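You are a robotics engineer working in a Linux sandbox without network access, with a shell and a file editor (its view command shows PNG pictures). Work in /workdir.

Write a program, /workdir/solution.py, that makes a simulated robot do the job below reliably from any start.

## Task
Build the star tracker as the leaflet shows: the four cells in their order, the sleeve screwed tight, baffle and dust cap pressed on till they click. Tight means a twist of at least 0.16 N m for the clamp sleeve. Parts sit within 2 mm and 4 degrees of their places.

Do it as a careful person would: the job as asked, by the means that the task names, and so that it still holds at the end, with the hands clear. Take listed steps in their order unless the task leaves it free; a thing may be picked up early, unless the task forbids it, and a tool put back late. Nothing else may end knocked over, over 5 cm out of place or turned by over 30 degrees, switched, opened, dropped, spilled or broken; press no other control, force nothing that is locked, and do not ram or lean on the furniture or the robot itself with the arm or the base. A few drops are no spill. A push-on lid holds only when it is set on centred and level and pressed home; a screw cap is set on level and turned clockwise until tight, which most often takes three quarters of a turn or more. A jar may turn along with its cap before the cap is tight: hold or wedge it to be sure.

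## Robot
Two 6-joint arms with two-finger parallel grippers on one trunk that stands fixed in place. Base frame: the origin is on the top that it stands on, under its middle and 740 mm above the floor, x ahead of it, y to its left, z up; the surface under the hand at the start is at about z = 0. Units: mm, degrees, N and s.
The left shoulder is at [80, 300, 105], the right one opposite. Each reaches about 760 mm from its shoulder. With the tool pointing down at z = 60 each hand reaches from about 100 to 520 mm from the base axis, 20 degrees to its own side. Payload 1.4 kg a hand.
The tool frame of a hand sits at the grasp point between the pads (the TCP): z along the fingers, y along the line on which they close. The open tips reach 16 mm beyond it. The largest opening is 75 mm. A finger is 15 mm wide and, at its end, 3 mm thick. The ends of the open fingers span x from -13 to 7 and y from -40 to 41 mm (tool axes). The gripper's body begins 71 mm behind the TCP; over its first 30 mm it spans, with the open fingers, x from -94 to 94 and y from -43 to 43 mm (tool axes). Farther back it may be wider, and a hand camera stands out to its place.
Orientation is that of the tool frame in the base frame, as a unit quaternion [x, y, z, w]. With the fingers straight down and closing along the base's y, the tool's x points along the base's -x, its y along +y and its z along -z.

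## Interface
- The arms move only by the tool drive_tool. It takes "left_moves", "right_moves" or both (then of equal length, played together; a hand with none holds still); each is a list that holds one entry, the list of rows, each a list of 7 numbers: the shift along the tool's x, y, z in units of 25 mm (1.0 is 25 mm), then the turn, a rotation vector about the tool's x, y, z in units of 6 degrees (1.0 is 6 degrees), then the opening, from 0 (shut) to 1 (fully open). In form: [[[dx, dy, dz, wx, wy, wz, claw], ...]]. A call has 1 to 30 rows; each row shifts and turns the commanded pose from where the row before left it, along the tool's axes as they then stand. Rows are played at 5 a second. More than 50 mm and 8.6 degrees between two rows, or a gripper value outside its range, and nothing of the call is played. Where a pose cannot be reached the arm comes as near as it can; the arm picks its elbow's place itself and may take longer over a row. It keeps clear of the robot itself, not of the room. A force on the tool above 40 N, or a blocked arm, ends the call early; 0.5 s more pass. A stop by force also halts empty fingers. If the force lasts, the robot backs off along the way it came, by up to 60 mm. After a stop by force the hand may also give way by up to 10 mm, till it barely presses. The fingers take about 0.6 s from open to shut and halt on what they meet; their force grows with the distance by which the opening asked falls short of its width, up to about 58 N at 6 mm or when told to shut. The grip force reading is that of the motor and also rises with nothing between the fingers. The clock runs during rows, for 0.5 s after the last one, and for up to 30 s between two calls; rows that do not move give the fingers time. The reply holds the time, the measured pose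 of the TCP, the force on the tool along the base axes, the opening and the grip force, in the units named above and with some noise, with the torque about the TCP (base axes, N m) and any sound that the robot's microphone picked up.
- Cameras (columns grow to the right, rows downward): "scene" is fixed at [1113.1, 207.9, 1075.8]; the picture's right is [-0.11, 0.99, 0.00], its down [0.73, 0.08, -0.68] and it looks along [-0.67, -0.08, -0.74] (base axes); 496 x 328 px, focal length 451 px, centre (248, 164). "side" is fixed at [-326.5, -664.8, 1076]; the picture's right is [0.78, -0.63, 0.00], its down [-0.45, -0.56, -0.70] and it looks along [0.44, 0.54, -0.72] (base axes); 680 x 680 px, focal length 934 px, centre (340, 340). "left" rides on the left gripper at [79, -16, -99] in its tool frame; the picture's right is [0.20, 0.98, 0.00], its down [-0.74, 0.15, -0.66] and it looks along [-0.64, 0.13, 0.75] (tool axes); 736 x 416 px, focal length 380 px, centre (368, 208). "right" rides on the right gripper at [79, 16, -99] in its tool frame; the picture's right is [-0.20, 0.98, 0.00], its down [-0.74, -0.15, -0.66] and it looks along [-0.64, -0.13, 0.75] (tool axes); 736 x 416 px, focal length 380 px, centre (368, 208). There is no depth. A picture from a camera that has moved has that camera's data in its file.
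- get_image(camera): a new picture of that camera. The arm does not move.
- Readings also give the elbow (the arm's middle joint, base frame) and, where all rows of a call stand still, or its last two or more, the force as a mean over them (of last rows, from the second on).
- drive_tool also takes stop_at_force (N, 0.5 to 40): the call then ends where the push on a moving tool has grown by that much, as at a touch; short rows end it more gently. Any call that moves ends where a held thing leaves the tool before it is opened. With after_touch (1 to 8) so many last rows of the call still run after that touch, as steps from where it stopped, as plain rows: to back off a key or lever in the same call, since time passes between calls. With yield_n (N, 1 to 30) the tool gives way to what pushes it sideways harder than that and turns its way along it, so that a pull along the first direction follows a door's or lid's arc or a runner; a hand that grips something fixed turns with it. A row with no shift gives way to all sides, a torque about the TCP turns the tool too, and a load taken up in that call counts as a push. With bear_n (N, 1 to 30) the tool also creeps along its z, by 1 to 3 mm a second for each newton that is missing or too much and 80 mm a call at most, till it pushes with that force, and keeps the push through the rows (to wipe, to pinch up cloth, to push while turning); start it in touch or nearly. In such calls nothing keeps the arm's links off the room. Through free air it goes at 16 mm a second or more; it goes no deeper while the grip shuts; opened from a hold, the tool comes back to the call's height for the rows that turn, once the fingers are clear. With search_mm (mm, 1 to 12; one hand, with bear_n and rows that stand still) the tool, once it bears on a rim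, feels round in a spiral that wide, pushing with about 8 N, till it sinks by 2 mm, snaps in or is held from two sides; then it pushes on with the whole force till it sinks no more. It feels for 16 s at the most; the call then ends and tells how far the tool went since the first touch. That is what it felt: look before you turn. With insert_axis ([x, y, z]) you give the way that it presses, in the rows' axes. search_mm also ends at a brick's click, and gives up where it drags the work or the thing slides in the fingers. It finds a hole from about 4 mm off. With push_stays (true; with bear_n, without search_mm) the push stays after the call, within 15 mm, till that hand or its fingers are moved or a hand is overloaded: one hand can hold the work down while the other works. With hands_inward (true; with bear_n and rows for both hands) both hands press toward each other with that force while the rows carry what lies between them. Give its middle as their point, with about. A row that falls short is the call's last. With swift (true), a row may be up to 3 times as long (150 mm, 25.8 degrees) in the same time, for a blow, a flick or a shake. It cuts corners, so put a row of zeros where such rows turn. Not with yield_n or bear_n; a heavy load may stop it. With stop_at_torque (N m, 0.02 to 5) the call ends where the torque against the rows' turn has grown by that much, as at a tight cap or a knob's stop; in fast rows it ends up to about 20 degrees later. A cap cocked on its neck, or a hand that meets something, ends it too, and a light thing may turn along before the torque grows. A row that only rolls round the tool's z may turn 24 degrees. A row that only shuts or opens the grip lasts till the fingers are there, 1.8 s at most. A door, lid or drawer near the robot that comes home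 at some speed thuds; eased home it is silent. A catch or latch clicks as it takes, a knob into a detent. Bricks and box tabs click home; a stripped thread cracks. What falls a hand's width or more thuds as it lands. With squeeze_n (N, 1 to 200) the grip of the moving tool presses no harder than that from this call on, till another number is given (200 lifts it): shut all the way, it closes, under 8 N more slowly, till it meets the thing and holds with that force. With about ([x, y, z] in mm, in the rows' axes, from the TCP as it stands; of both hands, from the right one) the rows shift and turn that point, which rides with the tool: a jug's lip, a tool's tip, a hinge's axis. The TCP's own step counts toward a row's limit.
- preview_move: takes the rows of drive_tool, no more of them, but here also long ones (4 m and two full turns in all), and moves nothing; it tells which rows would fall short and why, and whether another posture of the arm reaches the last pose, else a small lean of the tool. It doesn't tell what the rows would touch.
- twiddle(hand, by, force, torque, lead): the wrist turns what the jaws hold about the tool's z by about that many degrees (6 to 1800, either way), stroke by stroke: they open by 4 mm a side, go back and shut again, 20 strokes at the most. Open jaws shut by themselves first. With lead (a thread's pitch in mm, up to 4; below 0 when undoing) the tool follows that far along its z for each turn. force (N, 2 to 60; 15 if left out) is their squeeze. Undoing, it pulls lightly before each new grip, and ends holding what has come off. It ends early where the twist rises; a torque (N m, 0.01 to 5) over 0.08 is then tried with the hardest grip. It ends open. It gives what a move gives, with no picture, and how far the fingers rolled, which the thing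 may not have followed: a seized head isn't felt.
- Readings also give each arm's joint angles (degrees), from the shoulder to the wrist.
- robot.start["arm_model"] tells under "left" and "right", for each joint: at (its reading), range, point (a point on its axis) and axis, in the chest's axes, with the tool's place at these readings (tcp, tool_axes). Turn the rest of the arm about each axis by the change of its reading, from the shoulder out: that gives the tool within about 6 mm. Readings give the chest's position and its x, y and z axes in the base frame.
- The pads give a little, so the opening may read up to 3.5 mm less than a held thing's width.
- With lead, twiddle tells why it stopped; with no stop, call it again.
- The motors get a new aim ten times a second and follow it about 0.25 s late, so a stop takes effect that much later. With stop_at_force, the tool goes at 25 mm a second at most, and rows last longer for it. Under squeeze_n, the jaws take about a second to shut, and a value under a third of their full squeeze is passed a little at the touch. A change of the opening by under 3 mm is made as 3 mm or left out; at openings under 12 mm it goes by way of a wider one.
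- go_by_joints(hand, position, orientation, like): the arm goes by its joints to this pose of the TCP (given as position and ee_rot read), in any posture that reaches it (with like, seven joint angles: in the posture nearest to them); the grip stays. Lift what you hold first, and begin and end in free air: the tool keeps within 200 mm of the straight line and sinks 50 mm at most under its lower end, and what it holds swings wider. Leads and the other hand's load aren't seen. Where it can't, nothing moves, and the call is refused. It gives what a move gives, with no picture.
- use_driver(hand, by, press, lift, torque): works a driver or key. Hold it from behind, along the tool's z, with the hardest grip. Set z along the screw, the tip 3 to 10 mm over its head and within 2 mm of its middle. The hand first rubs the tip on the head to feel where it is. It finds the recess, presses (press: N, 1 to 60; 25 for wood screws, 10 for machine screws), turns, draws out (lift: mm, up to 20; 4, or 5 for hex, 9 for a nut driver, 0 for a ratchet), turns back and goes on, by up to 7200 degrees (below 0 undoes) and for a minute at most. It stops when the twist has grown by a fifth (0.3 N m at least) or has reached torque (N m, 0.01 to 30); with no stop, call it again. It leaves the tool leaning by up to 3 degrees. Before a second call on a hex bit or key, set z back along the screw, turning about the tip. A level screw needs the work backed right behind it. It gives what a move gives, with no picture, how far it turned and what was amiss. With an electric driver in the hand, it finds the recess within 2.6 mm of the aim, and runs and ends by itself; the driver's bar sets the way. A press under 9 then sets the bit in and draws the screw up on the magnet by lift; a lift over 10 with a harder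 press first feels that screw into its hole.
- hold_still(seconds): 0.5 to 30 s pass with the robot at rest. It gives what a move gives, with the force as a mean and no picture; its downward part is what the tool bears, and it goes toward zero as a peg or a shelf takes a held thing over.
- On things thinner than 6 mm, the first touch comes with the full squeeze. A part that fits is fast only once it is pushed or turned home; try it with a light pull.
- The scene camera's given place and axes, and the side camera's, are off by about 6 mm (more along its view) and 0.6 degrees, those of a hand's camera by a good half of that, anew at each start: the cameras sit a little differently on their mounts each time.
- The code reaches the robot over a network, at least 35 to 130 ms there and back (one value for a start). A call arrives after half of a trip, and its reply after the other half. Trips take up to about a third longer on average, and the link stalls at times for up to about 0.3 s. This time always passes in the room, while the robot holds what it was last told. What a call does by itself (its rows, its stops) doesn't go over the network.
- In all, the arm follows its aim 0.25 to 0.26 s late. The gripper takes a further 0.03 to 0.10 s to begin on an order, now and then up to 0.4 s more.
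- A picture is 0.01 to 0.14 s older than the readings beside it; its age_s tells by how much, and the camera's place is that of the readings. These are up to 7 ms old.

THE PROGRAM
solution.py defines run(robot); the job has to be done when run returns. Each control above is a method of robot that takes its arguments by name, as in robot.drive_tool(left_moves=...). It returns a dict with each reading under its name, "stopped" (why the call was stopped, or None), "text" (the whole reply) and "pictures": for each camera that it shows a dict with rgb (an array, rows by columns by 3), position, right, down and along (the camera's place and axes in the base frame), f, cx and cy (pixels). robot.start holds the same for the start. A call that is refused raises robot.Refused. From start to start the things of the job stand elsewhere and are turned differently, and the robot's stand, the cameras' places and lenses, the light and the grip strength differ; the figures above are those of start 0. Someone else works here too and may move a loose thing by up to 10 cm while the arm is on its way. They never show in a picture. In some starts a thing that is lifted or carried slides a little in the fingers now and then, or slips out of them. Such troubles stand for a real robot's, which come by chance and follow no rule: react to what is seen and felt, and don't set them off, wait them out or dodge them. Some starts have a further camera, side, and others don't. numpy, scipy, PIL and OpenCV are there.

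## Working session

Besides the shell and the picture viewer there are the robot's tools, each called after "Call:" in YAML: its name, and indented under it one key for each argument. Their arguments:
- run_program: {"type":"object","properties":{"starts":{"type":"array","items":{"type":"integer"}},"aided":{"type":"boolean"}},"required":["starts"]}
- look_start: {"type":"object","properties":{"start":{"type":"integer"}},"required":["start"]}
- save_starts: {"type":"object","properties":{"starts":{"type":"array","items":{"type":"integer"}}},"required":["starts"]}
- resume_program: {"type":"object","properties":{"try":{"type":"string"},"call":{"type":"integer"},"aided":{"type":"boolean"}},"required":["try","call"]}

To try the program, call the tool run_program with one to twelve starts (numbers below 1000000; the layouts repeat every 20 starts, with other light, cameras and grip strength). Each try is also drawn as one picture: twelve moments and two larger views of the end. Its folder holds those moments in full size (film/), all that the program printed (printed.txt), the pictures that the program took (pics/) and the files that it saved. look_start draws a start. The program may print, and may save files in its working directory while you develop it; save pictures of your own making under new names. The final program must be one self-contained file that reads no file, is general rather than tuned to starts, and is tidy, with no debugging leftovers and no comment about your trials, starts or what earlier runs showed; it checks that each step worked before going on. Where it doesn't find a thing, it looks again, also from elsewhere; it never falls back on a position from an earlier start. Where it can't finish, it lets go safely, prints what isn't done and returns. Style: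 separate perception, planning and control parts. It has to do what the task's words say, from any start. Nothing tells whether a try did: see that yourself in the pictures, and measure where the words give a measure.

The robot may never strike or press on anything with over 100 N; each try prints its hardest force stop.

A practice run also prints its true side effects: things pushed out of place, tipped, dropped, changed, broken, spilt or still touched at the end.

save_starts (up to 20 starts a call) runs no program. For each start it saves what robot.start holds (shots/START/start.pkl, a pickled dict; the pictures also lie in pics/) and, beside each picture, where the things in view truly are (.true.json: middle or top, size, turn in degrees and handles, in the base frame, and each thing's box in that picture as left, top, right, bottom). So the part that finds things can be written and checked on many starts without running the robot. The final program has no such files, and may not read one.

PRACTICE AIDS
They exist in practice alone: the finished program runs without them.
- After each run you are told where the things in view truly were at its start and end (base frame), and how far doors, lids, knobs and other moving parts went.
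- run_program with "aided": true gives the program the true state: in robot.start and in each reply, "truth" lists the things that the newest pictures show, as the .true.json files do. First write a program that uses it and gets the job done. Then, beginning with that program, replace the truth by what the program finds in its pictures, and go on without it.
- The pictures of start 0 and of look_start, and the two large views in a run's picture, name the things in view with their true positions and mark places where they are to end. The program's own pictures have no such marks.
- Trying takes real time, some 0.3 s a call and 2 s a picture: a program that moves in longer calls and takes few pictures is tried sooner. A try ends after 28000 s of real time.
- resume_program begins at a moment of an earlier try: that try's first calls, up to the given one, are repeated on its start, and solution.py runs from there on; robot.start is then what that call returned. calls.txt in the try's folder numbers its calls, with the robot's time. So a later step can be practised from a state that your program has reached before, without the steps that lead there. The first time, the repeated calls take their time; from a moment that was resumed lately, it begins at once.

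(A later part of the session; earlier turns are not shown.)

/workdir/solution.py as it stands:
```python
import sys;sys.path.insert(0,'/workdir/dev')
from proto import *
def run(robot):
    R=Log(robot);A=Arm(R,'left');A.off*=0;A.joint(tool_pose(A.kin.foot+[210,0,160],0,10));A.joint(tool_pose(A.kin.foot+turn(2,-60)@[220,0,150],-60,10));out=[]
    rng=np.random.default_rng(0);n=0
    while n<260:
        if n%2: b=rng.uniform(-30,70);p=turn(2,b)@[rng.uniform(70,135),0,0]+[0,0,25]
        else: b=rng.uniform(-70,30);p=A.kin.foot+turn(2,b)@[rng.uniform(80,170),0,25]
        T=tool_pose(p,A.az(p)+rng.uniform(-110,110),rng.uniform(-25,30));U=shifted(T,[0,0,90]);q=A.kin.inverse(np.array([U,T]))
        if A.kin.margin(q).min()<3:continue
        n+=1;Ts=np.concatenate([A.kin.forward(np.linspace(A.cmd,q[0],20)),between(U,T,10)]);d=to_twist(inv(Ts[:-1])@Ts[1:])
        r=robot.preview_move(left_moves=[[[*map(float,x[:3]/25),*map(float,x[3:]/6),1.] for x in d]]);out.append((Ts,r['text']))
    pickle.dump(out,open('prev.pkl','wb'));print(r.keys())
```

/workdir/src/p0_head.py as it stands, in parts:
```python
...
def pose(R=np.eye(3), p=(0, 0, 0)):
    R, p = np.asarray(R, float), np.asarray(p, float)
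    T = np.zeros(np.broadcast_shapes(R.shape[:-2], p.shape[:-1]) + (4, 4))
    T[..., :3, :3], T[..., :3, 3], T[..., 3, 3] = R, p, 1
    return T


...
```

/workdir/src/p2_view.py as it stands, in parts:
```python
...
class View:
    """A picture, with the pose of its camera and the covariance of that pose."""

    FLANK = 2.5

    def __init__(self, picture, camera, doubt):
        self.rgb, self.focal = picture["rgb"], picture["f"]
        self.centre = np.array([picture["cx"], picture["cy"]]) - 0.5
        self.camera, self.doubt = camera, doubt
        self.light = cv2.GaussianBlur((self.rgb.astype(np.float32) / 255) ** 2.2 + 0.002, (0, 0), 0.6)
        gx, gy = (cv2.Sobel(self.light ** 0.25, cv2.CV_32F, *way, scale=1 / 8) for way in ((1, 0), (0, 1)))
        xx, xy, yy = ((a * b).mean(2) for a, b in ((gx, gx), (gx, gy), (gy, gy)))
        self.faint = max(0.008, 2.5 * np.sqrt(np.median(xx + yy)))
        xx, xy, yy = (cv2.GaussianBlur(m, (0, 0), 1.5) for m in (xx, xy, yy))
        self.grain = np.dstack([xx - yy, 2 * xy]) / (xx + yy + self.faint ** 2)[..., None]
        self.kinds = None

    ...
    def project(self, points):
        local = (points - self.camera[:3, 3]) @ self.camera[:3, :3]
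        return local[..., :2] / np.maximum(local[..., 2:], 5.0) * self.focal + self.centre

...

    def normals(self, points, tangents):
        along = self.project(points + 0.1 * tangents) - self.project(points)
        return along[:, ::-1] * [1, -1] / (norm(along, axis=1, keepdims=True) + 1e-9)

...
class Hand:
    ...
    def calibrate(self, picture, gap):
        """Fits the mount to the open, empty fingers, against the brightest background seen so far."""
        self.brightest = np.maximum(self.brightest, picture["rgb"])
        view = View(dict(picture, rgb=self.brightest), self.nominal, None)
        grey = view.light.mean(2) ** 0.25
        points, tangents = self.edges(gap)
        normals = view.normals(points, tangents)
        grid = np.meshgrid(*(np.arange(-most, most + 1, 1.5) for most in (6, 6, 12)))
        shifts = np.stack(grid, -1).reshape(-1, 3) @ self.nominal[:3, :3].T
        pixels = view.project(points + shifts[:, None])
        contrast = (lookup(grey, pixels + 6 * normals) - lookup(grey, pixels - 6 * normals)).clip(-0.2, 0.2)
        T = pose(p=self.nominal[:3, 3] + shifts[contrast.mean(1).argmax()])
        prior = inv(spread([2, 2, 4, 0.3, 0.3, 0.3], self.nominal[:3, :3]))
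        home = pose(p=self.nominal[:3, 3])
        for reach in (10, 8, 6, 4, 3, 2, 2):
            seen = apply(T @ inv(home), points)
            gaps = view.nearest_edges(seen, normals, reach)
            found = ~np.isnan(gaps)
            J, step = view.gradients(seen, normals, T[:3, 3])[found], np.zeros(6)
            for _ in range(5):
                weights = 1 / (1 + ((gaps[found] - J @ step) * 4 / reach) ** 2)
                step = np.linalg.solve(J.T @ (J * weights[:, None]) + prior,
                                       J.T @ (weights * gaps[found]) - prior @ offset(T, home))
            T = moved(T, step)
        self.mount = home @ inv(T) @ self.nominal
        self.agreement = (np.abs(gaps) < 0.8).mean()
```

```bash
cd /workdir && cat runs/009_start8/solution.py dev/exp_cells.py; cat runs/017_start8/solution.py runs/018_start8/solution.py; cat runs/018_start8/out.txt | head -60
```

```text
import sys;sys.path.insert(0,'/workdir/dev')
from proto import *
def run(robot):
    sys.stdout=open('out.txt','w',buffering=1)
    R=Log(robot)
    try:
        L=Arm(R,'left');Q=Arm(R,'right');B=np.array([280,20,0.])
        L.park();Q.park()
        top=62
        for name,h,A,O in[('filter',17,Q,L),('thick',25,L,Q),('aperture',16,L,Q),('thin',20,L,Q)]:
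          for tr in range(2):
            c=np.array(truth(R,name)['centre'][:2]+[0.]);az=A.az(c)+(45 if name=='aperture' else 0);zt=h+5 if h<20 else h+2;A.claw=1
            A.joint(tool_pose(c+[0,0,120],az,8));A.line(tool_pose(c+[0,0,zt+35],az,8),25);A.pic(name+' above')
            A.line(tool_pose(c+[0,0,zt],az,8));print(A.fine(tool_pose(c+[0,0,zt],az,8),(1.2,1.2,1.5,1.5,1.5,4)))
            A.grip(0,squeeze_n=40);A.state(name)
            A.line(shifted(A.T(),[0,0,top+15]),20);A.pic(name+' held');G=inv(A.T())@pose(p=np.array(truth(R,name)['centre'])-[0,0,h/2])
            az=A.az(B);G0=tool_pose(B,az,8);G0=shifted(G0,B+[0,0,top-5]-(G0@G)[:3,3])
            A.joint(shifted(G0,[0,0,22]))
            if R.last[A.side+'_finger_gap']<30: A.park();continue
            A.line(shifted(G0,[0,0,8]));print(A.fine(shifted(G0,[0,0,8]),G=G,dbg=name=='filter'));A.pic(name+' hover');A.state(name)
            for dz in(4,4,4): A.lower(dz);A.state(name)
            A.pic(name+' down')
            A.grip(.8);A.line(shifted(G0,[0,0,30]));A.pic(name+' left');A.state(name);A.claw=1;A.park()
            top+=h-5
            break
    finally: R.save()
import sys;sys.path.insert(0,'/workdir/dev')
from proto import *
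def run(robot):
    sys.stdout=open('out.txt','w',buffering=1)
    R=Log(robot)
    try:
        L=Arm(R,'left');Q=Arm(R,'right');B=np.array([280,20,0.])
        L.park();Q.park()
        top=62
        for name,h,A,O in[('filter',17,Q,L),('thick',25,L,Q),('aperture',16,L,Q),('thin',20,L,Q)]:
          for tr in range(2):
            c=np.array(truth(R,name)['centre'][:2]+[0.]);az=A.az(c)+(45 if name=='aperture' else 0);zt=h+5 if h<20 else h+2;A.claw=1
            A.joint(tool_pose(c+[0,0,120],az,8));A.line(tool_pose(c+[0,0,zt+35],az,8),25);A.pic(name+' above')
            A.line(tool_pose(c+[0,0,zt],az,8));print(A.fine(tool_pose(c+[0,0,zt],az,8),(1.2,1.2,1.5,1.5,1.5,4)))
            A.grip(0,squeeze_n=40);A.state(name)
            A.line(shifted(A.T(),[0,0,top+15]),20);A.pic(name+' held');G=inv(A.T())@pose(p=np.array(truth(R,name)['centre'])-[0,0,h/2])
            az=A.az(B);G0=tool_pose(B,az,8);G0=shifted(G0,B+[0,0,top-5]-(G0@G)[:3,3])
            A.joint(shifted(G0,[0,0,22]))
            if R.last[A.side+'_finger_gap']<30: A.park();continue
            A.line(shifted(G0,[0,0,8]));print(A.fine(shifted(G0,[0,0,8]),G=G,dbg=name=='filter'));A.pic(name+' hover');A.state(name)
            for dz in(4,4,4): A.lower(dz);A.state(name)
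            A.pic(name+' down')
            A.grip(.8);A.line(shifted(G0,[0,0,30]));A.pic(name+' left');A.state(name);A.claw=1;A.park()
            top+=h-5
            break
    finally: R.save()
import sys;sys.path.insert(0,'/workdir/dev')
from proto import *
def run(robot):
    sys.stdout=open('out.txt','w',buffering=1)
    R=Log(robot);L=Arm(R,'left');Q=Arm(R,'right')
    try:
        B=np.array([280.3,20.3,0.]);az=Q.az(B);z=110
        P=lambda h,dz=0:tool_pose(B+[0,0,z+dz],az+h,15)
        resync(Q,P(-45,3));Q.pic('top');Q.state('sleeve');assert truth(R,'sleeve')['tilt']<3
        at=-45
        def arc(a,b,**k):
            hs=np.linspace(a,b,int(abs(a-b)/5)+2)[1:];return Q.follow(Q.kin.inverse(np.array([P(h) for h in hs]))-Q.off,**k)
        def show(r):
            t=truth(R,'sleeve');print(at,round(float(bearing(-Q.T()[:3,0])-az),1),'lag',(Q.cmd-Q.q()).round(1),'F',r['right_ft_force'],'M',r['right_moment'],r['right_finger_gap'],t['yaw'],t['centre'],t['tilt'],t['foot_top_z'],extra(r)[:-1])
        arc(at,45);at=45;Q.fine(P(45),(.8,.8,2,2,2,5),n=2);Q.grip(0,squeeze_n=40)
        while at>-45:
            r=Q.send([Q.kin.inverse(P(at-4))-Q.off+[-.3,0,0,0,-1.2,.8]]*3);at-=4;show(r)
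            if r['stopped']:break
        Q.grip(1)
    except AssertionError: print('lost')
    finally: R.save()
import sys;sys.path.insert(0,'/workdir/dev')
from proto import *
def run(robot):
    sys.stdout=open('out.txt','w',buffering=1)
    R=Log(robot);L=Arm(R,'left');Q=Arm(R,'right')
    try:
        B=np.array([280.3,20.3,0.]);az=Q.az(B);z=110
        resync(Q,tool_pose(B+[0,0,113],az-45,15));Q.line(tool_pose(B+[0,0,170],az-45,20));Q.park()
        resync(L)
        for name,A,zg,top,tilt,gap in(('baffle',Q,40,132,20,50),('cap',L,20,180,22,20)):
            c=np.array({'baffle':[342,-121,0.],'cap':[254,371,0.]}[name]);az=A.az(c);G=tool_pose(c+[0,0,zg],az,tilt)
            A.joint(shifted(G,[0,0,70]));A.pic(name);A.line(G);A.fine(G,(1.2,1.2,1.5,1.5,1.5,4),n=3);A.pic(name+' at');A.grip(0,squeeze_n=40);A.state(name);assert R.last[A.side+'_finger_gap']>gap
            A.line(shifted(G,[0,0,top+20]),20);A.pic('held');A.state(name);az=A.az(B);H=tool_pose(B+[0,0,zg+top+20],az,tilt);A.joint(H);A.pic('near');A.state(name)
            for i in range(3):
                assert R.last[A.side+'_finger_gap']>gap
                t=truth(R,name);H=shifted(A.T(),np.r_[B[:2]-t['centre'][:2],top+4-t['foot_top_z'][0]]);A.fine(H,n=3);A.pic('hover');A.state(name)
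            for d in(5,10,14):
                r=A.line(shifted(H,[0,0,-d]),4);A.pic(f'down{d}');A.state(name);print(extra(r)[:-1])
                if r[A.side+'_ft_force'][2]>6:break
            q0=A.q();c0=A.cmd.copy()
            for F in(4,8,12,16,20,24,28,32):
                r=A.send([c0+bias(A,[0,0,-F])+A.q()-q0]*3) if 0 else A.send([c0+bias(A,[0,0,-F])]*3)
                print(F,'dq',(A.q()-q0).round(1),'lag',(A.cmd-A.q()).round(1),extra(r)[:-1]);A.state(name)
                if r['stopped'] or 'click' in r['text']:break
            A.pic('pressed');A.send([A.q()]*2);A.grip(1);A.line(A.T()@pose(p=[0,0,-45]));A.pic('after');A.state(name);A.park()
    except AssertionError: print('lost')
    finally: R.save()
resync [0.25, -0.15, -0.22, -0.84, -1.04, -0.35] 517.7 None []
resync [0.02, 0.01, -0.01, -0.01, 0.01, 0.01] 523.9 None []
baffle at right p[ 341.7 -121.6   38.8] F[2.8, 2.3, 0.9] M[0.04, 0.07, 0.01] gap 57.3 gf 39.0 | [343.0, -122.0, 28.0] tilt 0 yaw -145.0 z[0.0, 56.0]
held right p[ 343.  -120.5  193.5] F[-4.6, -1.4, -4.8] M[-0.01, -0.1, 0.01] gap 56.6 gf 35.9 | [341.0, -122.0, 183.0] tilt 3 yaw -140.0 z[154.0, 213.0]
near right p[279.   20.8 192.9] F[-2.8, -5.7, -4.2] M[0.12, 0.01, 0.07] gap 56.6 gf 36.1 | [280.0, 21.0, 181.0] tilt 2 yaw -117.0 z[152.0, 210.0]
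hover right p[279.5  19.5 176.7] F[3.3, 3.4, 0.8] M[-0.02, 0.09, 0.03] gap 56.6 gf 36.0 | [281.0, 20.0, 164.0] tilt 2 yaw -116.0 z[135.0, 193.0]
hover right p[278.6  19.7 177.9] F[3.2, 4.7, 1.6] M[-0.04, 0.08, 0.05] gap 56.6 gf 36.8 | [280.0, 20.0, 165.0] tilt 2 yaw -117.0 z[136.0, 194.0]
hover right p[278.6  19.7 177.9] F[3.2, 4.7, 1.6] M[-0.04, 0.08, 0.05] gap 56.6 gf 36.8 | [280.0, 20.0, 165.0] tilt 2 yaw -117.0 z[136.0, 194.0]
down5 right p[280.7  23.  174.7] F[3.3, 5.2, 2.9] M[-0.07, 0.07, 0.04] gap 56.6 gf 36.9 | [282.0, 23.0, 161.0] tilt 3 yaw -117.0 z[132.0, 191.0]
[]
down10 right p[280.5  21.4 171.2] F[2.9, 5.4, 3.4] M[-0.06, 0.07, 0.05] gap 56.6 gf 36.3 | [281.0, 22.0, 159.0] tilt 3 yaw -117.0 z[129.0, 189.0]
[]
down14 right p[280.   21.1 170.8] F[2.1, 4.2, 5.9] M[-0.01, 0.06, 0.01] gap 56.6 gf 36.7 | [281.0, 22.0, 159.0] tilt 4 yaw -117.0 z[129.0, 189.0]
[]
4 dq [ 0.  -0.1  0.2 -0.1 -0.1 -0. ] lag [ 0.1  0.4  1.9  0.5 -0.9  0.5] []
down14 right p[280.   20.7 170.3] F[0.8, 1.9, 6.5] M[0.07, 0.05, 0.03] gap 56.6 gf 35.8 | [281.0, 22.0, 159.0] tilt 4 yaw -117.0 z[129.0, 189.0]
8 dq [-0.  -0.2  0.5 -0.3 -0.1 -0.1] lag [ 0.1  1.6  2.5  1.7 -1.   0.6] []
down14 right p[280.1  20.4 169.8] F[2.6, 2.2, 10.3] M[0.11, 0.06, 0.05] gap 56.6 gf 36.3 | [281.0, 22.0, 159.0] tilt 4 yaw -117.0 z[128.0, 189.0]
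12 dq [ 0.  -0.1  0.5 -0.3 -0.2 -0.1] lag [ 0.1  2.5  3.2  2.6 -1.   0.6] []
down14 right p[280.   20.1 168.9] F[2.7, 1.7, 14.6] M[0.26, 0.06, 0.01] gap 56.6 gf 36.4 | [281.0, 22.0, 159.0] tilt 5 yaw -117.0 z[128.0, 189.0]
16 dq [ 0.  -0.2  0.9 -0.  -0.4 -0. ] lag [ 0.1  3.7  3.7  3.3 -0.9  0.5] []
down14 right p[279.   17.9 167.4] F[-0.9, 0.0, 13.3] M[0.24, -0.19, 0.0] gap 56.6 gf 36.4 | [280.0, 20.0, 158.0] tilt 9 yaw -116.0 z[125.0, 190.0]
20 dq [ 0.  -0.4  1.6 -0.1 -0.5  0.1] lag [ 0.1  4.9  3.8  4.1 -0.9  0.3] []
down14 right p[277.8  16.  165.2] F[0.8, 0.8, 19.9] M[0.01, 0.03, 0.02] gap 56.6 gf 35.4 | [279.0, 19.0, 157.0] tilt 11 yaw -116.0 z[123.0, 190.0]
24 dq [ 0.1 -0.3  1.7  0.1 -0.6  0.1] lag [-0.   5.8  4.5  4.6 -0.9  0.3] []
down14 right p[277.1  15.4 164.2] F[-0.6, -1.3, 20.9] M[0.05, -0.03, 0.03] gap 56.6 gf 35.4 | [279.0, 19.0, 157.0] tilt 11 yaw -116.0 z[123.0, 190.0]
28 dq [ 0.3  0.2  1.9  0.2 -0.7  0.2] lag [-0.2  6.2  5.1  5.1 -0.9  0.2] []
down14 right p[276.   15.1 159.3] F[0.5, -0.7, 23.8] M[0.17, 0.0, 0.03] gap 56.6 gf 35.1 | [279.0, 19.0, 157.0] tilt 11 yaw -116.0 z[123.0, 190.0]
32 dq [ 0.1  0.4  1.9  0.3 -0.7  0.4] lag [-0.   7.1  5.9  5.2 -0.9 -0. ] []
down14 right p[276.6  14.8 158.7] F[0.3, -1.6, 26.7] M[0.17, 0.01, 0.01] gap 56.6 gf 34.6 | [279.0, 19.0, 157.0] tilt 11 yaw -116.0 z[123.0, 191.0]
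after right p[270.    5.9 207.5] F[0.8, -1.3, -2.6] M[0.08, -0.02, 0.0] gap 74.9 gf 0.1 | [279.0, 19.0, 157.0] tilt 11 yaw -116.0 z[123.0, 191.0]
cap at left p[253.8 371.3  18.7] F[-1.4, -0.1, 3.6] M[0.04, 0.11, 0.02] gap 56.6 gf 37.7 | [256.0, 366.0, 12.0] tilt 0 yaw -11.0 z[0.0, 23.0]
held left p[254.9 370.5 219.5] F[-2.6, -1.6, -3.2] M[0.08, -0.04, 0.03] gap 56.6 gf 37.7 | [255.0, 366.0, 212.0] tilt 1 yaw -11.0 z[200.0, 224.0]
near left p[278.6  18.5 223.3] F[-2.0, 2.3, -4.2] M[0.04, 0.09, -0.03] gap 56.6 gf 37.9 | [276.0, 20.0, 216.0] tilt 1 yaw -83.0 z[204.0, 228.0]
hover left p[283.4  18.7 202.2] F[2.5, -3.6, 1.8] M[0.05, 0.04, -0.04] gap 56.6 gf 38.1 | [281.0, 20.0, 194.0] tilt 2 yaw -82.0 z[182.0, 207.0]
hover left p[282.   19.1 202.2] F[2.1, -2.4, 0.6] M[0.01, 0.14, -0.01] gap 56.6 gf 37.6 | [279.0, 21.0, 194.0] tilt 2 yaw -81.0 z[182.0, 206.0]
hover left p[283.3  18.6 204.7] F[1.7, -1.8, 2.0] M[0.03, 0.08, -0.08] gap 56.6 gf 37.5 | [281.0, 20.0, 197.0] tilt 2 yaw -82.0 z[184.0, 210.0]
down5 left p[283.6  18.5 198.9] F[-0.5, 0.6, 2.2] M[0.03, 0.1, -0.08] gap 56.6 gf 37.1 | [281.0, 20.0, 192.0] tilt 2 yaw -81.0 z[179.0, 205.0]
[]
down10 left p[285.2  14.3 198.5] F[0.5, -0.8, 8.6] M[0.06, 0.14, -0.05] gap 56.6 gf 38.3 | [283.0, 16.0, 192.0] tilt 3 yaw -81.0 z[179.0, 205.0]
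[]
4 dq [ 0.   0.   0.2 -0.1 -0.1  0. ] lag [-0.   2.1  2.3  0.7  1.  -0.3] []
down10 left p[285.1  14.6 197.5] F[-0.3, -0.8, 10.8] M[0.02, 0.06, -0.01] gap 56.6 gf 37.6 | [283.0, 16.0, 191.0] tilt 2 yaw -81.0 z[178.0, 204.0]
8 dq [ 0.1  0.1  0.4  0.  -0.1  0.1] lag [-0.1  3.   3.   2.   1.  -0.3] []
down10 left p[284.9  15.4 196.2] F[-0.7, 0.2, 12.9] M[-0.04, 0.0, -0.05] gap 56.6 gf 37.6 | [282.0, 16.0, 191.0] tilt 2 yaw -81.0 z[178.0, 204.0]
12 dq [ 0.1  0.1  0.4  0.1 -0.2  0. ] lag [-0.1  3.9  3.9  3.2  1.1 -0.3] []
down10 left p[284.8  15.6 195.6] F[-1.7, 0.4, 18.0] M[-0.14, 0.01, -0.01] gap 56.6 gf 38.1 | [282.0, 16.0, 191.0] tilt 3 yaw -81.0 z[177.0, 204.0]
16 dq [ 0.   0.1  1.   0.1 -0.2  0. ] lag [ 0.   5.   4.1  4.5  1.1 -0.2] []
down10 left p[283.   16.7 192.9] F[0.2, 0.0, 21.3] M[-0.07, 0.14, -0.01] gap 56.6 gf 38.4 | [281.0, 17.0, 190.0] tilt 4 yaw -81.0 z[176.0, 204.0]
20 dq [-0.   0.6  1.   0.4 -0.2  0. ] lag [ 0.1  5.4  4.9  5.4  1.2 -0.2] []
down10 left p[282.4  16.7 189.5] F[-0.2, 1.8, 22.1] M[-0.17, 0.1, -0.05] gap 56.6 gf 37.0 | [281.0, 17.0, 190.0] tilt 4 yaw -81.0 z[176.0, 204.0]
24 dq [ 0.1  0.7  1.1  0.5 -0.3  0. ] lag [-0.   6.3  5.7  6.1  1.3 -0.2] []
down10 left p[282.3  17.4 188.3] F[-0.8, 0.0, 26.4] M[-0.17, 0.18, -0.01] gap 56.6 gf 38.5 | [281.0, 17.0, 190.0] tilt 4 yaw -81.0 z[175.0, 204.0]
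28 dq [ 0.2  0.7  1.5  0.6 -0.1 -0.6] lag [-0.1  7.2  6.1  7.1  1.1  0.4] ["left joints allow a turn about the tool's z of: [120.0, -120.0]"]
down10 left p[282.1  19.1 186. ] F[-0.2, -0.6, 27.6] M[-0.09, 0.18, 0.07] gap 56.6 gf 34.2 | [281.0, 19.0, 189.0] tilt 6 yaw -80.0 z[173.0, 205.0]
32 dq [ 0.   1.4  2.1  0.4 -0.1 -0.2] lag [0.  7.5 6.3 8.1 1.1 0.1] []
down10 left p[281.4  19.  179.3] F[0.6, -0.5, 30.2] M[0.0, 0.1, -0.01] gap 56.6 gf 34.0 | [281.0, 19.0, 189.0] tilt 6 yaw -79.0 z[173.0, 204.0]
after left p[272.   31.3 230.4] F[0.1, -0.2, -1.2] M[-0.11, -0.05, -0.04] gap 74.5 gf 0.1 | [283.0, 16.0, 190.0] tilt 29 yaw -90.0 z[160.0, 220.0]
```

View /workdir/start0/pics/000_side.png

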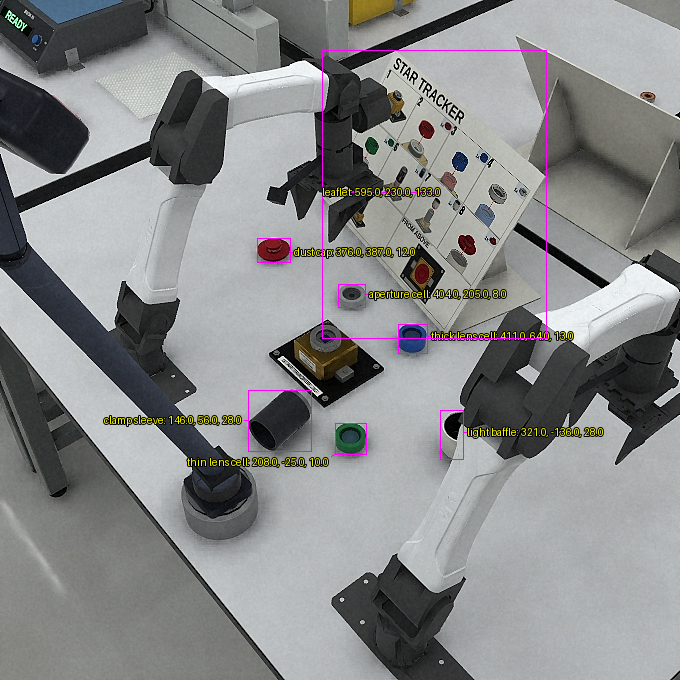

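```bash
cd /workdir && python3 - <<'E'
import re
s=open('src/p2_view.py').read()
s=s.replace('''    """A picture, with the pose of its camera and the covariance of that pose."""

    FLANK = 2.5

    def __init__(self, picture, camera, doubt):''','''    """A picture, with the pose of its camera."""

    FLANK = 2.5

    def __init__(self, picture, camera, doubt=None):''').replace("self.camera, self.doubt = camera, doubt","self.camera = camera")
s=s.replace('''    def normals(self, points, tangents):''','''    def shows(self, point, border=0):
        """Whether the point lies in the picture, or within so many mm of it."""
        depth = (point - self.camera[:3, 3]) @ self.camera[:3, 2]
        return depth > 20 and (np.abs(self.project(point) - self.centre) < self.centre + border * self.focal / depth).all()

    def patches(self, colours, z, thickness):
        """Where the picture has thick patches of these colours, taken to lie at the height z."""
        depth = cv2.distanceTransform((self.kinds & colours > 0).astype(np.uint8), cv2.DIST_L2, 3)[::3, ::3]
        rows, columns = np.nonzero(depth > 1.5)
        rays = self.rays(3.0 * np.c_[columns, rows])
        distance = (z - self.camera[2, 3]) / np.minimum(rays[:, 2], -1e-3)
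        points = self.camera[:3, 3] + distance[:, None] * rays
        widths = depth[rows, columns] * distance / self.focal * (distance > 0) * (distance < 620)
        found = []
        while len(widths) and widths.max() > thickness:
            best = widths.argmax()
            found.append(points[best])
            widths *= norm(rays - rays[best], axis=1) * distance[best] > 35
        return found

    def normals(self, points, tangents):''')
s=s.replace("View(dict(picture, rgb=self.brightest), self.nominal, None)","View(dict(picture, rgb=self.brightest), self.nominal)")
open('src/p2_view.py','w').write(s)
E
cat dev/leaf.py | head -40; python3 - <<'E'
import pickle
L=pickle.load(open('/workdir/dev/layouts.pkl','rb'))
print(type(L), list(L.items())[0] if isinstance(L,dict) else L[0])
log=pickle.load(open('/workdir/runs/020_start20/log.pkl','rb'))
print(log[0][2].keys()); print(log[0][2]['truth']); print(log[3][2]['text']); print(log[3][2].keys())
E
```

```text
import json,pickle,numpy as np,cv2
from PIL import Image
W,H=320,220
out=np.zeros((H*4,W*5,3),np.uint8)
for s in range(20):
    t=json.load(open(f'shots/{s}/pics/000_scene.true.json'))['things']
    d=pickle.load(open(f'shots/{s}/start.pkl','rb'))
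    L=[x for x in t if x['name']=='leaflet'][0]
    c=np.array(L['centre']);a=np.radians(L['yaw'])
    ex=np.array([np.cos(a),np.sin(a),0]);ey=np.array([-np.sin(a),np.cos(a),0])
    bot=c-ey*96;bot[2]=0;top=c+ey*30;top[2]=265
    u,v=np.meshgrid(np.linspace(-220,220,W),np.linspace(1.05,-0.05,H))
    P=bot+u[...,None]*ex+v[...,None]*(top-bot)
    best=None
    for n in ['scene','side']:
        p=d['pictures'][n]
        q=P-p['position']
        z=q@p['along'];x=q@p['right']/z*p['f']+p['cx'];y=q@p['down']/z*p['f']+p['cy']
        ar=(x[0,-1]-x[0,0])*(y[-1,0]-y[0,0])-(y[0,-1]-y[0,0])*(x[-1,0]-x[0,0])
        if best is None or ar>best[0]: best=(ar,cv2.remap(p['rgb'],x.astype(np.float32),y.astype(np.float32),cv2.INTER_CUBIC))
    out[s//5*H:(s//5+1)*H,s%5*W:(s%5+1)*W]=best[1]
Image.fromarray(out).save('dev/v/leafs.png')
<class 'dict'> (0, {'filter cell': {'name': 'filter cell', 'centre': [162.0, -239.0, 9.0], 'size': [45.0, 45.0, 17.0], 'yaw': 68.0, 'tilt': 0, 'foot_top_z': [0.0, 17.0]}, 'thick lens cell': {'name': 'thick lens cell', 'centre': [411.0, 64.0, 13.0], 'size': [45.0, 45.0, 25.0], 'yaw': -98.0, 'tilt': 0, 'foot_top_z': [0.0, 25.0]}, 'aperture cell': {'name': 'aperture cell', 'centre': [404.0, 205.0, 8.0], 'size': [45.0, 45.0, 16.0], 'yaw': 122.0, 'tilt': 0, 'foot_top_z': [0.0, 16.0], 'box': [149, 0, 250, 85]}, 'thin lens cell': {'name': 'thin lens cell', 'centre': [208.0, -25.0, 10.0], 'size': [45.0, 45.0, 20.0], 'yaw': -76.0, 'tilt': 0, 'foot_top_z': [0.0, 20.0]}, 'clamp sleeve': {'name': 'clamp sleeve', 'centre': [146.0, 56.0, 28.0], 'size': [56.0, 56.0, 79.0], 'yaw': -169.0, 'tilt': 90, 'foot_top_z': [0.0, 56.0]}, 'light baffle': {'name': 'light baffle', 'centre': [321.0, -136.0, 28.0], 'size': [58.0, 58.0, 56.0], 'yaw': -140.0, 'tilt': 0, 'foot_top_z': [0.0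, 56.0]}, 'dust cap': {'name': 'dust cap', 'centre': [376.0, 387.0, 12.0], 'size': [58.0, 58.0, 23.0], 'yaw': 70.0, 'tilt': 0, 'foot_top_z': [0.0, 23.0], 'box': [500, 5, 618, 116]}, 'leaflet': {'name': 'leaflet', 'centre': [595.0, 230.0, 133.0], 'size': [420.0, 193.0, 265.0], 'yaw': -100.0, 'tilt': 0, 'foot_top_z': [0.0, 265.0], 'box': [0, 99, 462, 416]}})
dict_keys(['stopped', 'text', 't', 'left_position', 'left_ee_rot', 'left_ft_force', 'left_moment', 'left_finger_gap', 'left_gripper_force', 'left_joint angles', 'left_elbow', 'right_position', 'right_ee_rot', 'right_ft_force', 'right_moment', 'right_finger_gap', 'right_gripper_force', 'right_joint angles', 'right_elbow', 'chest position', 'chest axes', 'truth', 'pictures', 'arm_model'])
[{'name': 'filter cell', 'centre': [162.0, -239.0, 9.0], 'size': [45.0, 45.0, 17.0], 'yaw': 68.0, 'tilt': 0, 'foot_top_z': [0.0, 17.0]}, {'name': 'thick lens cell', 'centre': [411.0, 64.0, 13.0], 'size': [45.0, 45.0, 25.0], 'yaw': -98.0, 'tilt': 0, 'foot_top_z': [0.0, 25.0]}, {'name': 'aperture cell', 'centre': [404.0, 205.0, 8.0], 'size': [45.0, 45.0, 16.0], 'yaw': 122.0, 'tilt': 0, 'foot_top_z': [0.0, 16.0]}, {'name': 'thin lens cell', 'centre': [208.0, -25.0, 10.0], 'size': [45.0, 45.0, 20.0], 'yaw': -76.0, 'tilt': 0, 'foot_top_z': [0.0, 20.0]}, {'name': 'clamp sleeve', 'centre': [146.0, 56.0, 28.0], 'size': [56.0, 56.0, 79.0], 'yaw': -169.0, 'tilt': 90, 'foot_top_z': [0.0, 56.0]}, {'name': 'light baffle', 'centre': [321.0, -136.0, 28.0], 'size': [58.0, 58.0, 56.0], 'yaw': -140.0, 'tilt': 0, 'foot_top_z': [0.0, 56.0]}, {'name': 'dust cap', 'centre': [376.0, 387.0, 12.0], 'size': [58.0, 58.0, 23.0], 'yaw': 70.0, 'tilt': 0, 'foot_top_z': [0.0, 23.0]}, {'name': 'leaflet', 'centre': [595.0, 230.0, 133.0], 'size': [420.0, 193.0, 265.0], 'yaw':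 -100.0, 'tilt': 0, 'foot_top_z': [0.0, 265.0]}]
t: 5.6
left_position: [220.7, 418.1, 161.2]
left_ee_rot: [-0.304, 0.95, 0.028, 0.068]
left_ft_force: [-1.1, -0.3, -2.3]
left_mean force: [-0.36, -0.89, -2.8]
left_moment: [0.04, -0.1, 0.05]
left_finger_gap: 75.0
left_gripper_force: 0.0
left_joint angles: [-35.7, -13.3, 0.0, 107.1, 77.8, 90.6, -0.4]
left_elbow: [27.1, 275.8, 362.0]
right_position: [272.8, -299.9, 160.4]
right_ee_rot: [0.001, 0.996, -0.003, 0.09]
right_ft_force: [2.5, 0.5, 2.6]
right_mean force: [1.76, 0.77, 2.18]
right_moment: [0.08, 0.11, -0.01]
right_finger_gap: 75.0
right_gripper_force: 0.0
right_joint angles: [0.3, -12.2, 0.0, 106.4, 75.5, 90.4, 0.3]
right_elbow: [24.0, -300.0, 363.2]
right joints allow a turn about the tool's z of: [130.0, -120.0]
chest position: [-0.0, -0.1, 104.9]
chest axes: [[1.0, 0.0, 0.0], [0.0, 1.0, 0.0], [0.0, 0.0, 1.0]]
dict_keys(['stopped', 'text', 't', 'left_position', 'left_ee_rot', 'left_ft_force', 'left_mean force', 'left_moment', 'left_finger_gap', 'left_gripper_force', 'left_joint angles', 'left_elbow', 'right_position', 'right_ee_rot', 'right_ft_force', 'right_mean force', 'right_moment', 'right_finger_gap', 'right_gripper_force', 'right_joint angles', 'right_elbow', "right joints allow a turn about the tool's z of", 'chest position', 'chest axes', 'truth', 'pictures', 'tag'])
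```

```bash
cd /workdir && python3 dev/mont.py 020_start24 all 3 0.6; cat dev/t26.py dev/t27.py | head -70
```

```text
from t25 import *
def side(v,T,z0,z1,k=6):
    eye=apply(inv(T),v.camera[:3,3]);u=turn(2,bearing(eye)+90)[:,0];r,z=np.meshgrid(np.arange(-36,36,1/k),np.arange(z1,z0,-1/k))
    im=lookup(gam(v.rgb),v.project(apply(T,r[...,None]*u+z[...,None]*UP)))
    for x in range(-30,31,10):cv2.line(im,((x+36)*k,0),((x+36)*k,8),(255,0,0))
    for zz in range(z0,z1,5):cv2.line(im,(0,(z1-zz)*k),(10,(z1-zz)*k),(255,0,0));cv2.putText(im,str(zz),(12,(z1-zz)*k+4),0,.35,(255,0,0))
    print('elev',np.degrees(np.arctan2(eye[2]-(z0+z1)/2,norm(eye[:2]))),norm(eye));return im
C=pics('018_start8');ims=[];B=pics('014_start8')
for p,name in[(C[11],'light baffle'),(C[15],'light baffle'),(C[22],'dust cap'),(B[17],'clamp sleeve')]:
    v=mkview(p,H,cam(p));T,t=tp(p,name);T1,sc=v.slide(SHAPES[name],T,12);m=v.fit(SHAPES[name],T1,T,spread([2,2,2,1,1,.1]),reaches=(12,10,8,6,5,4,3,2,2));print(to_twist(m.pose),T[:3,3],m.edge_share)
    ims.append(side(v,m.pose,-15,85))
mont(ims,4)
from common import *
exec(open('t23.py').read().split('def build')[0].split('\n',2)[2])
c,X=pickle.load(open('cal20.pkl','rb'));LEAN=float(sys.argv[1])
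u,w=np.meshgrid(np.arange(240,-240,-.5),np.arange(350,-30,-.5));acc=[]
for k,(run,(obs,M)) in enumerate(OBS.items()):
    P=pics(run);H={s:Hand(M0[s]) for s in M}
    for s in M:H[s].mount=M[s]
    for p in P:
        lf=[t for t in p['truth'] if t['name']=='leaflet']
        if not lf or p['tag'][-1] not in '24':continue
        lf=lf[0];s=p['cam'];q=qof(p['read'],s);y=X[k][:12] if s=='left' else X[k][12:24];C=KIN[s].forward(q+y[:6]+feats(KIN[s],q)@c)@M[s]@from_twist(y[6:]);v=mkview(p,H,C)
        R=turn(2,lf['yaw']+90);T=pose(R@turn(1,LEAN),np.r_[lf['centre'][:2],0]-R[:,0]*96.5);px=v.project(apply(T,np.stack([0*u,u,w],-1)))
        im=lookup(gam(v.rgb),px).astype(np.float16);im[v.at(v.kinds,px)==0]=np.nan;acc.append(im[::2,::2])
import warnings;warnings.simplefilter('ignore')
im=np.nan_to_num(np.nanmedian(np.array(acc,np.float32),0)).astype(np.uint8);im=cv2.resize(im,None,fx=2.5,fy=2.5)
for y in range(-200,201,50):cv2.putText(im,f'|{y}',(int((240-y)*2.5)-2,12),0,.45,(255,0,0))
for z in range(0,351,25):cv2.putText(im,f'-{z}',(0,int((350-z)*2.5)+4),0,.45,(255,0,0))
mont([im],1)
```

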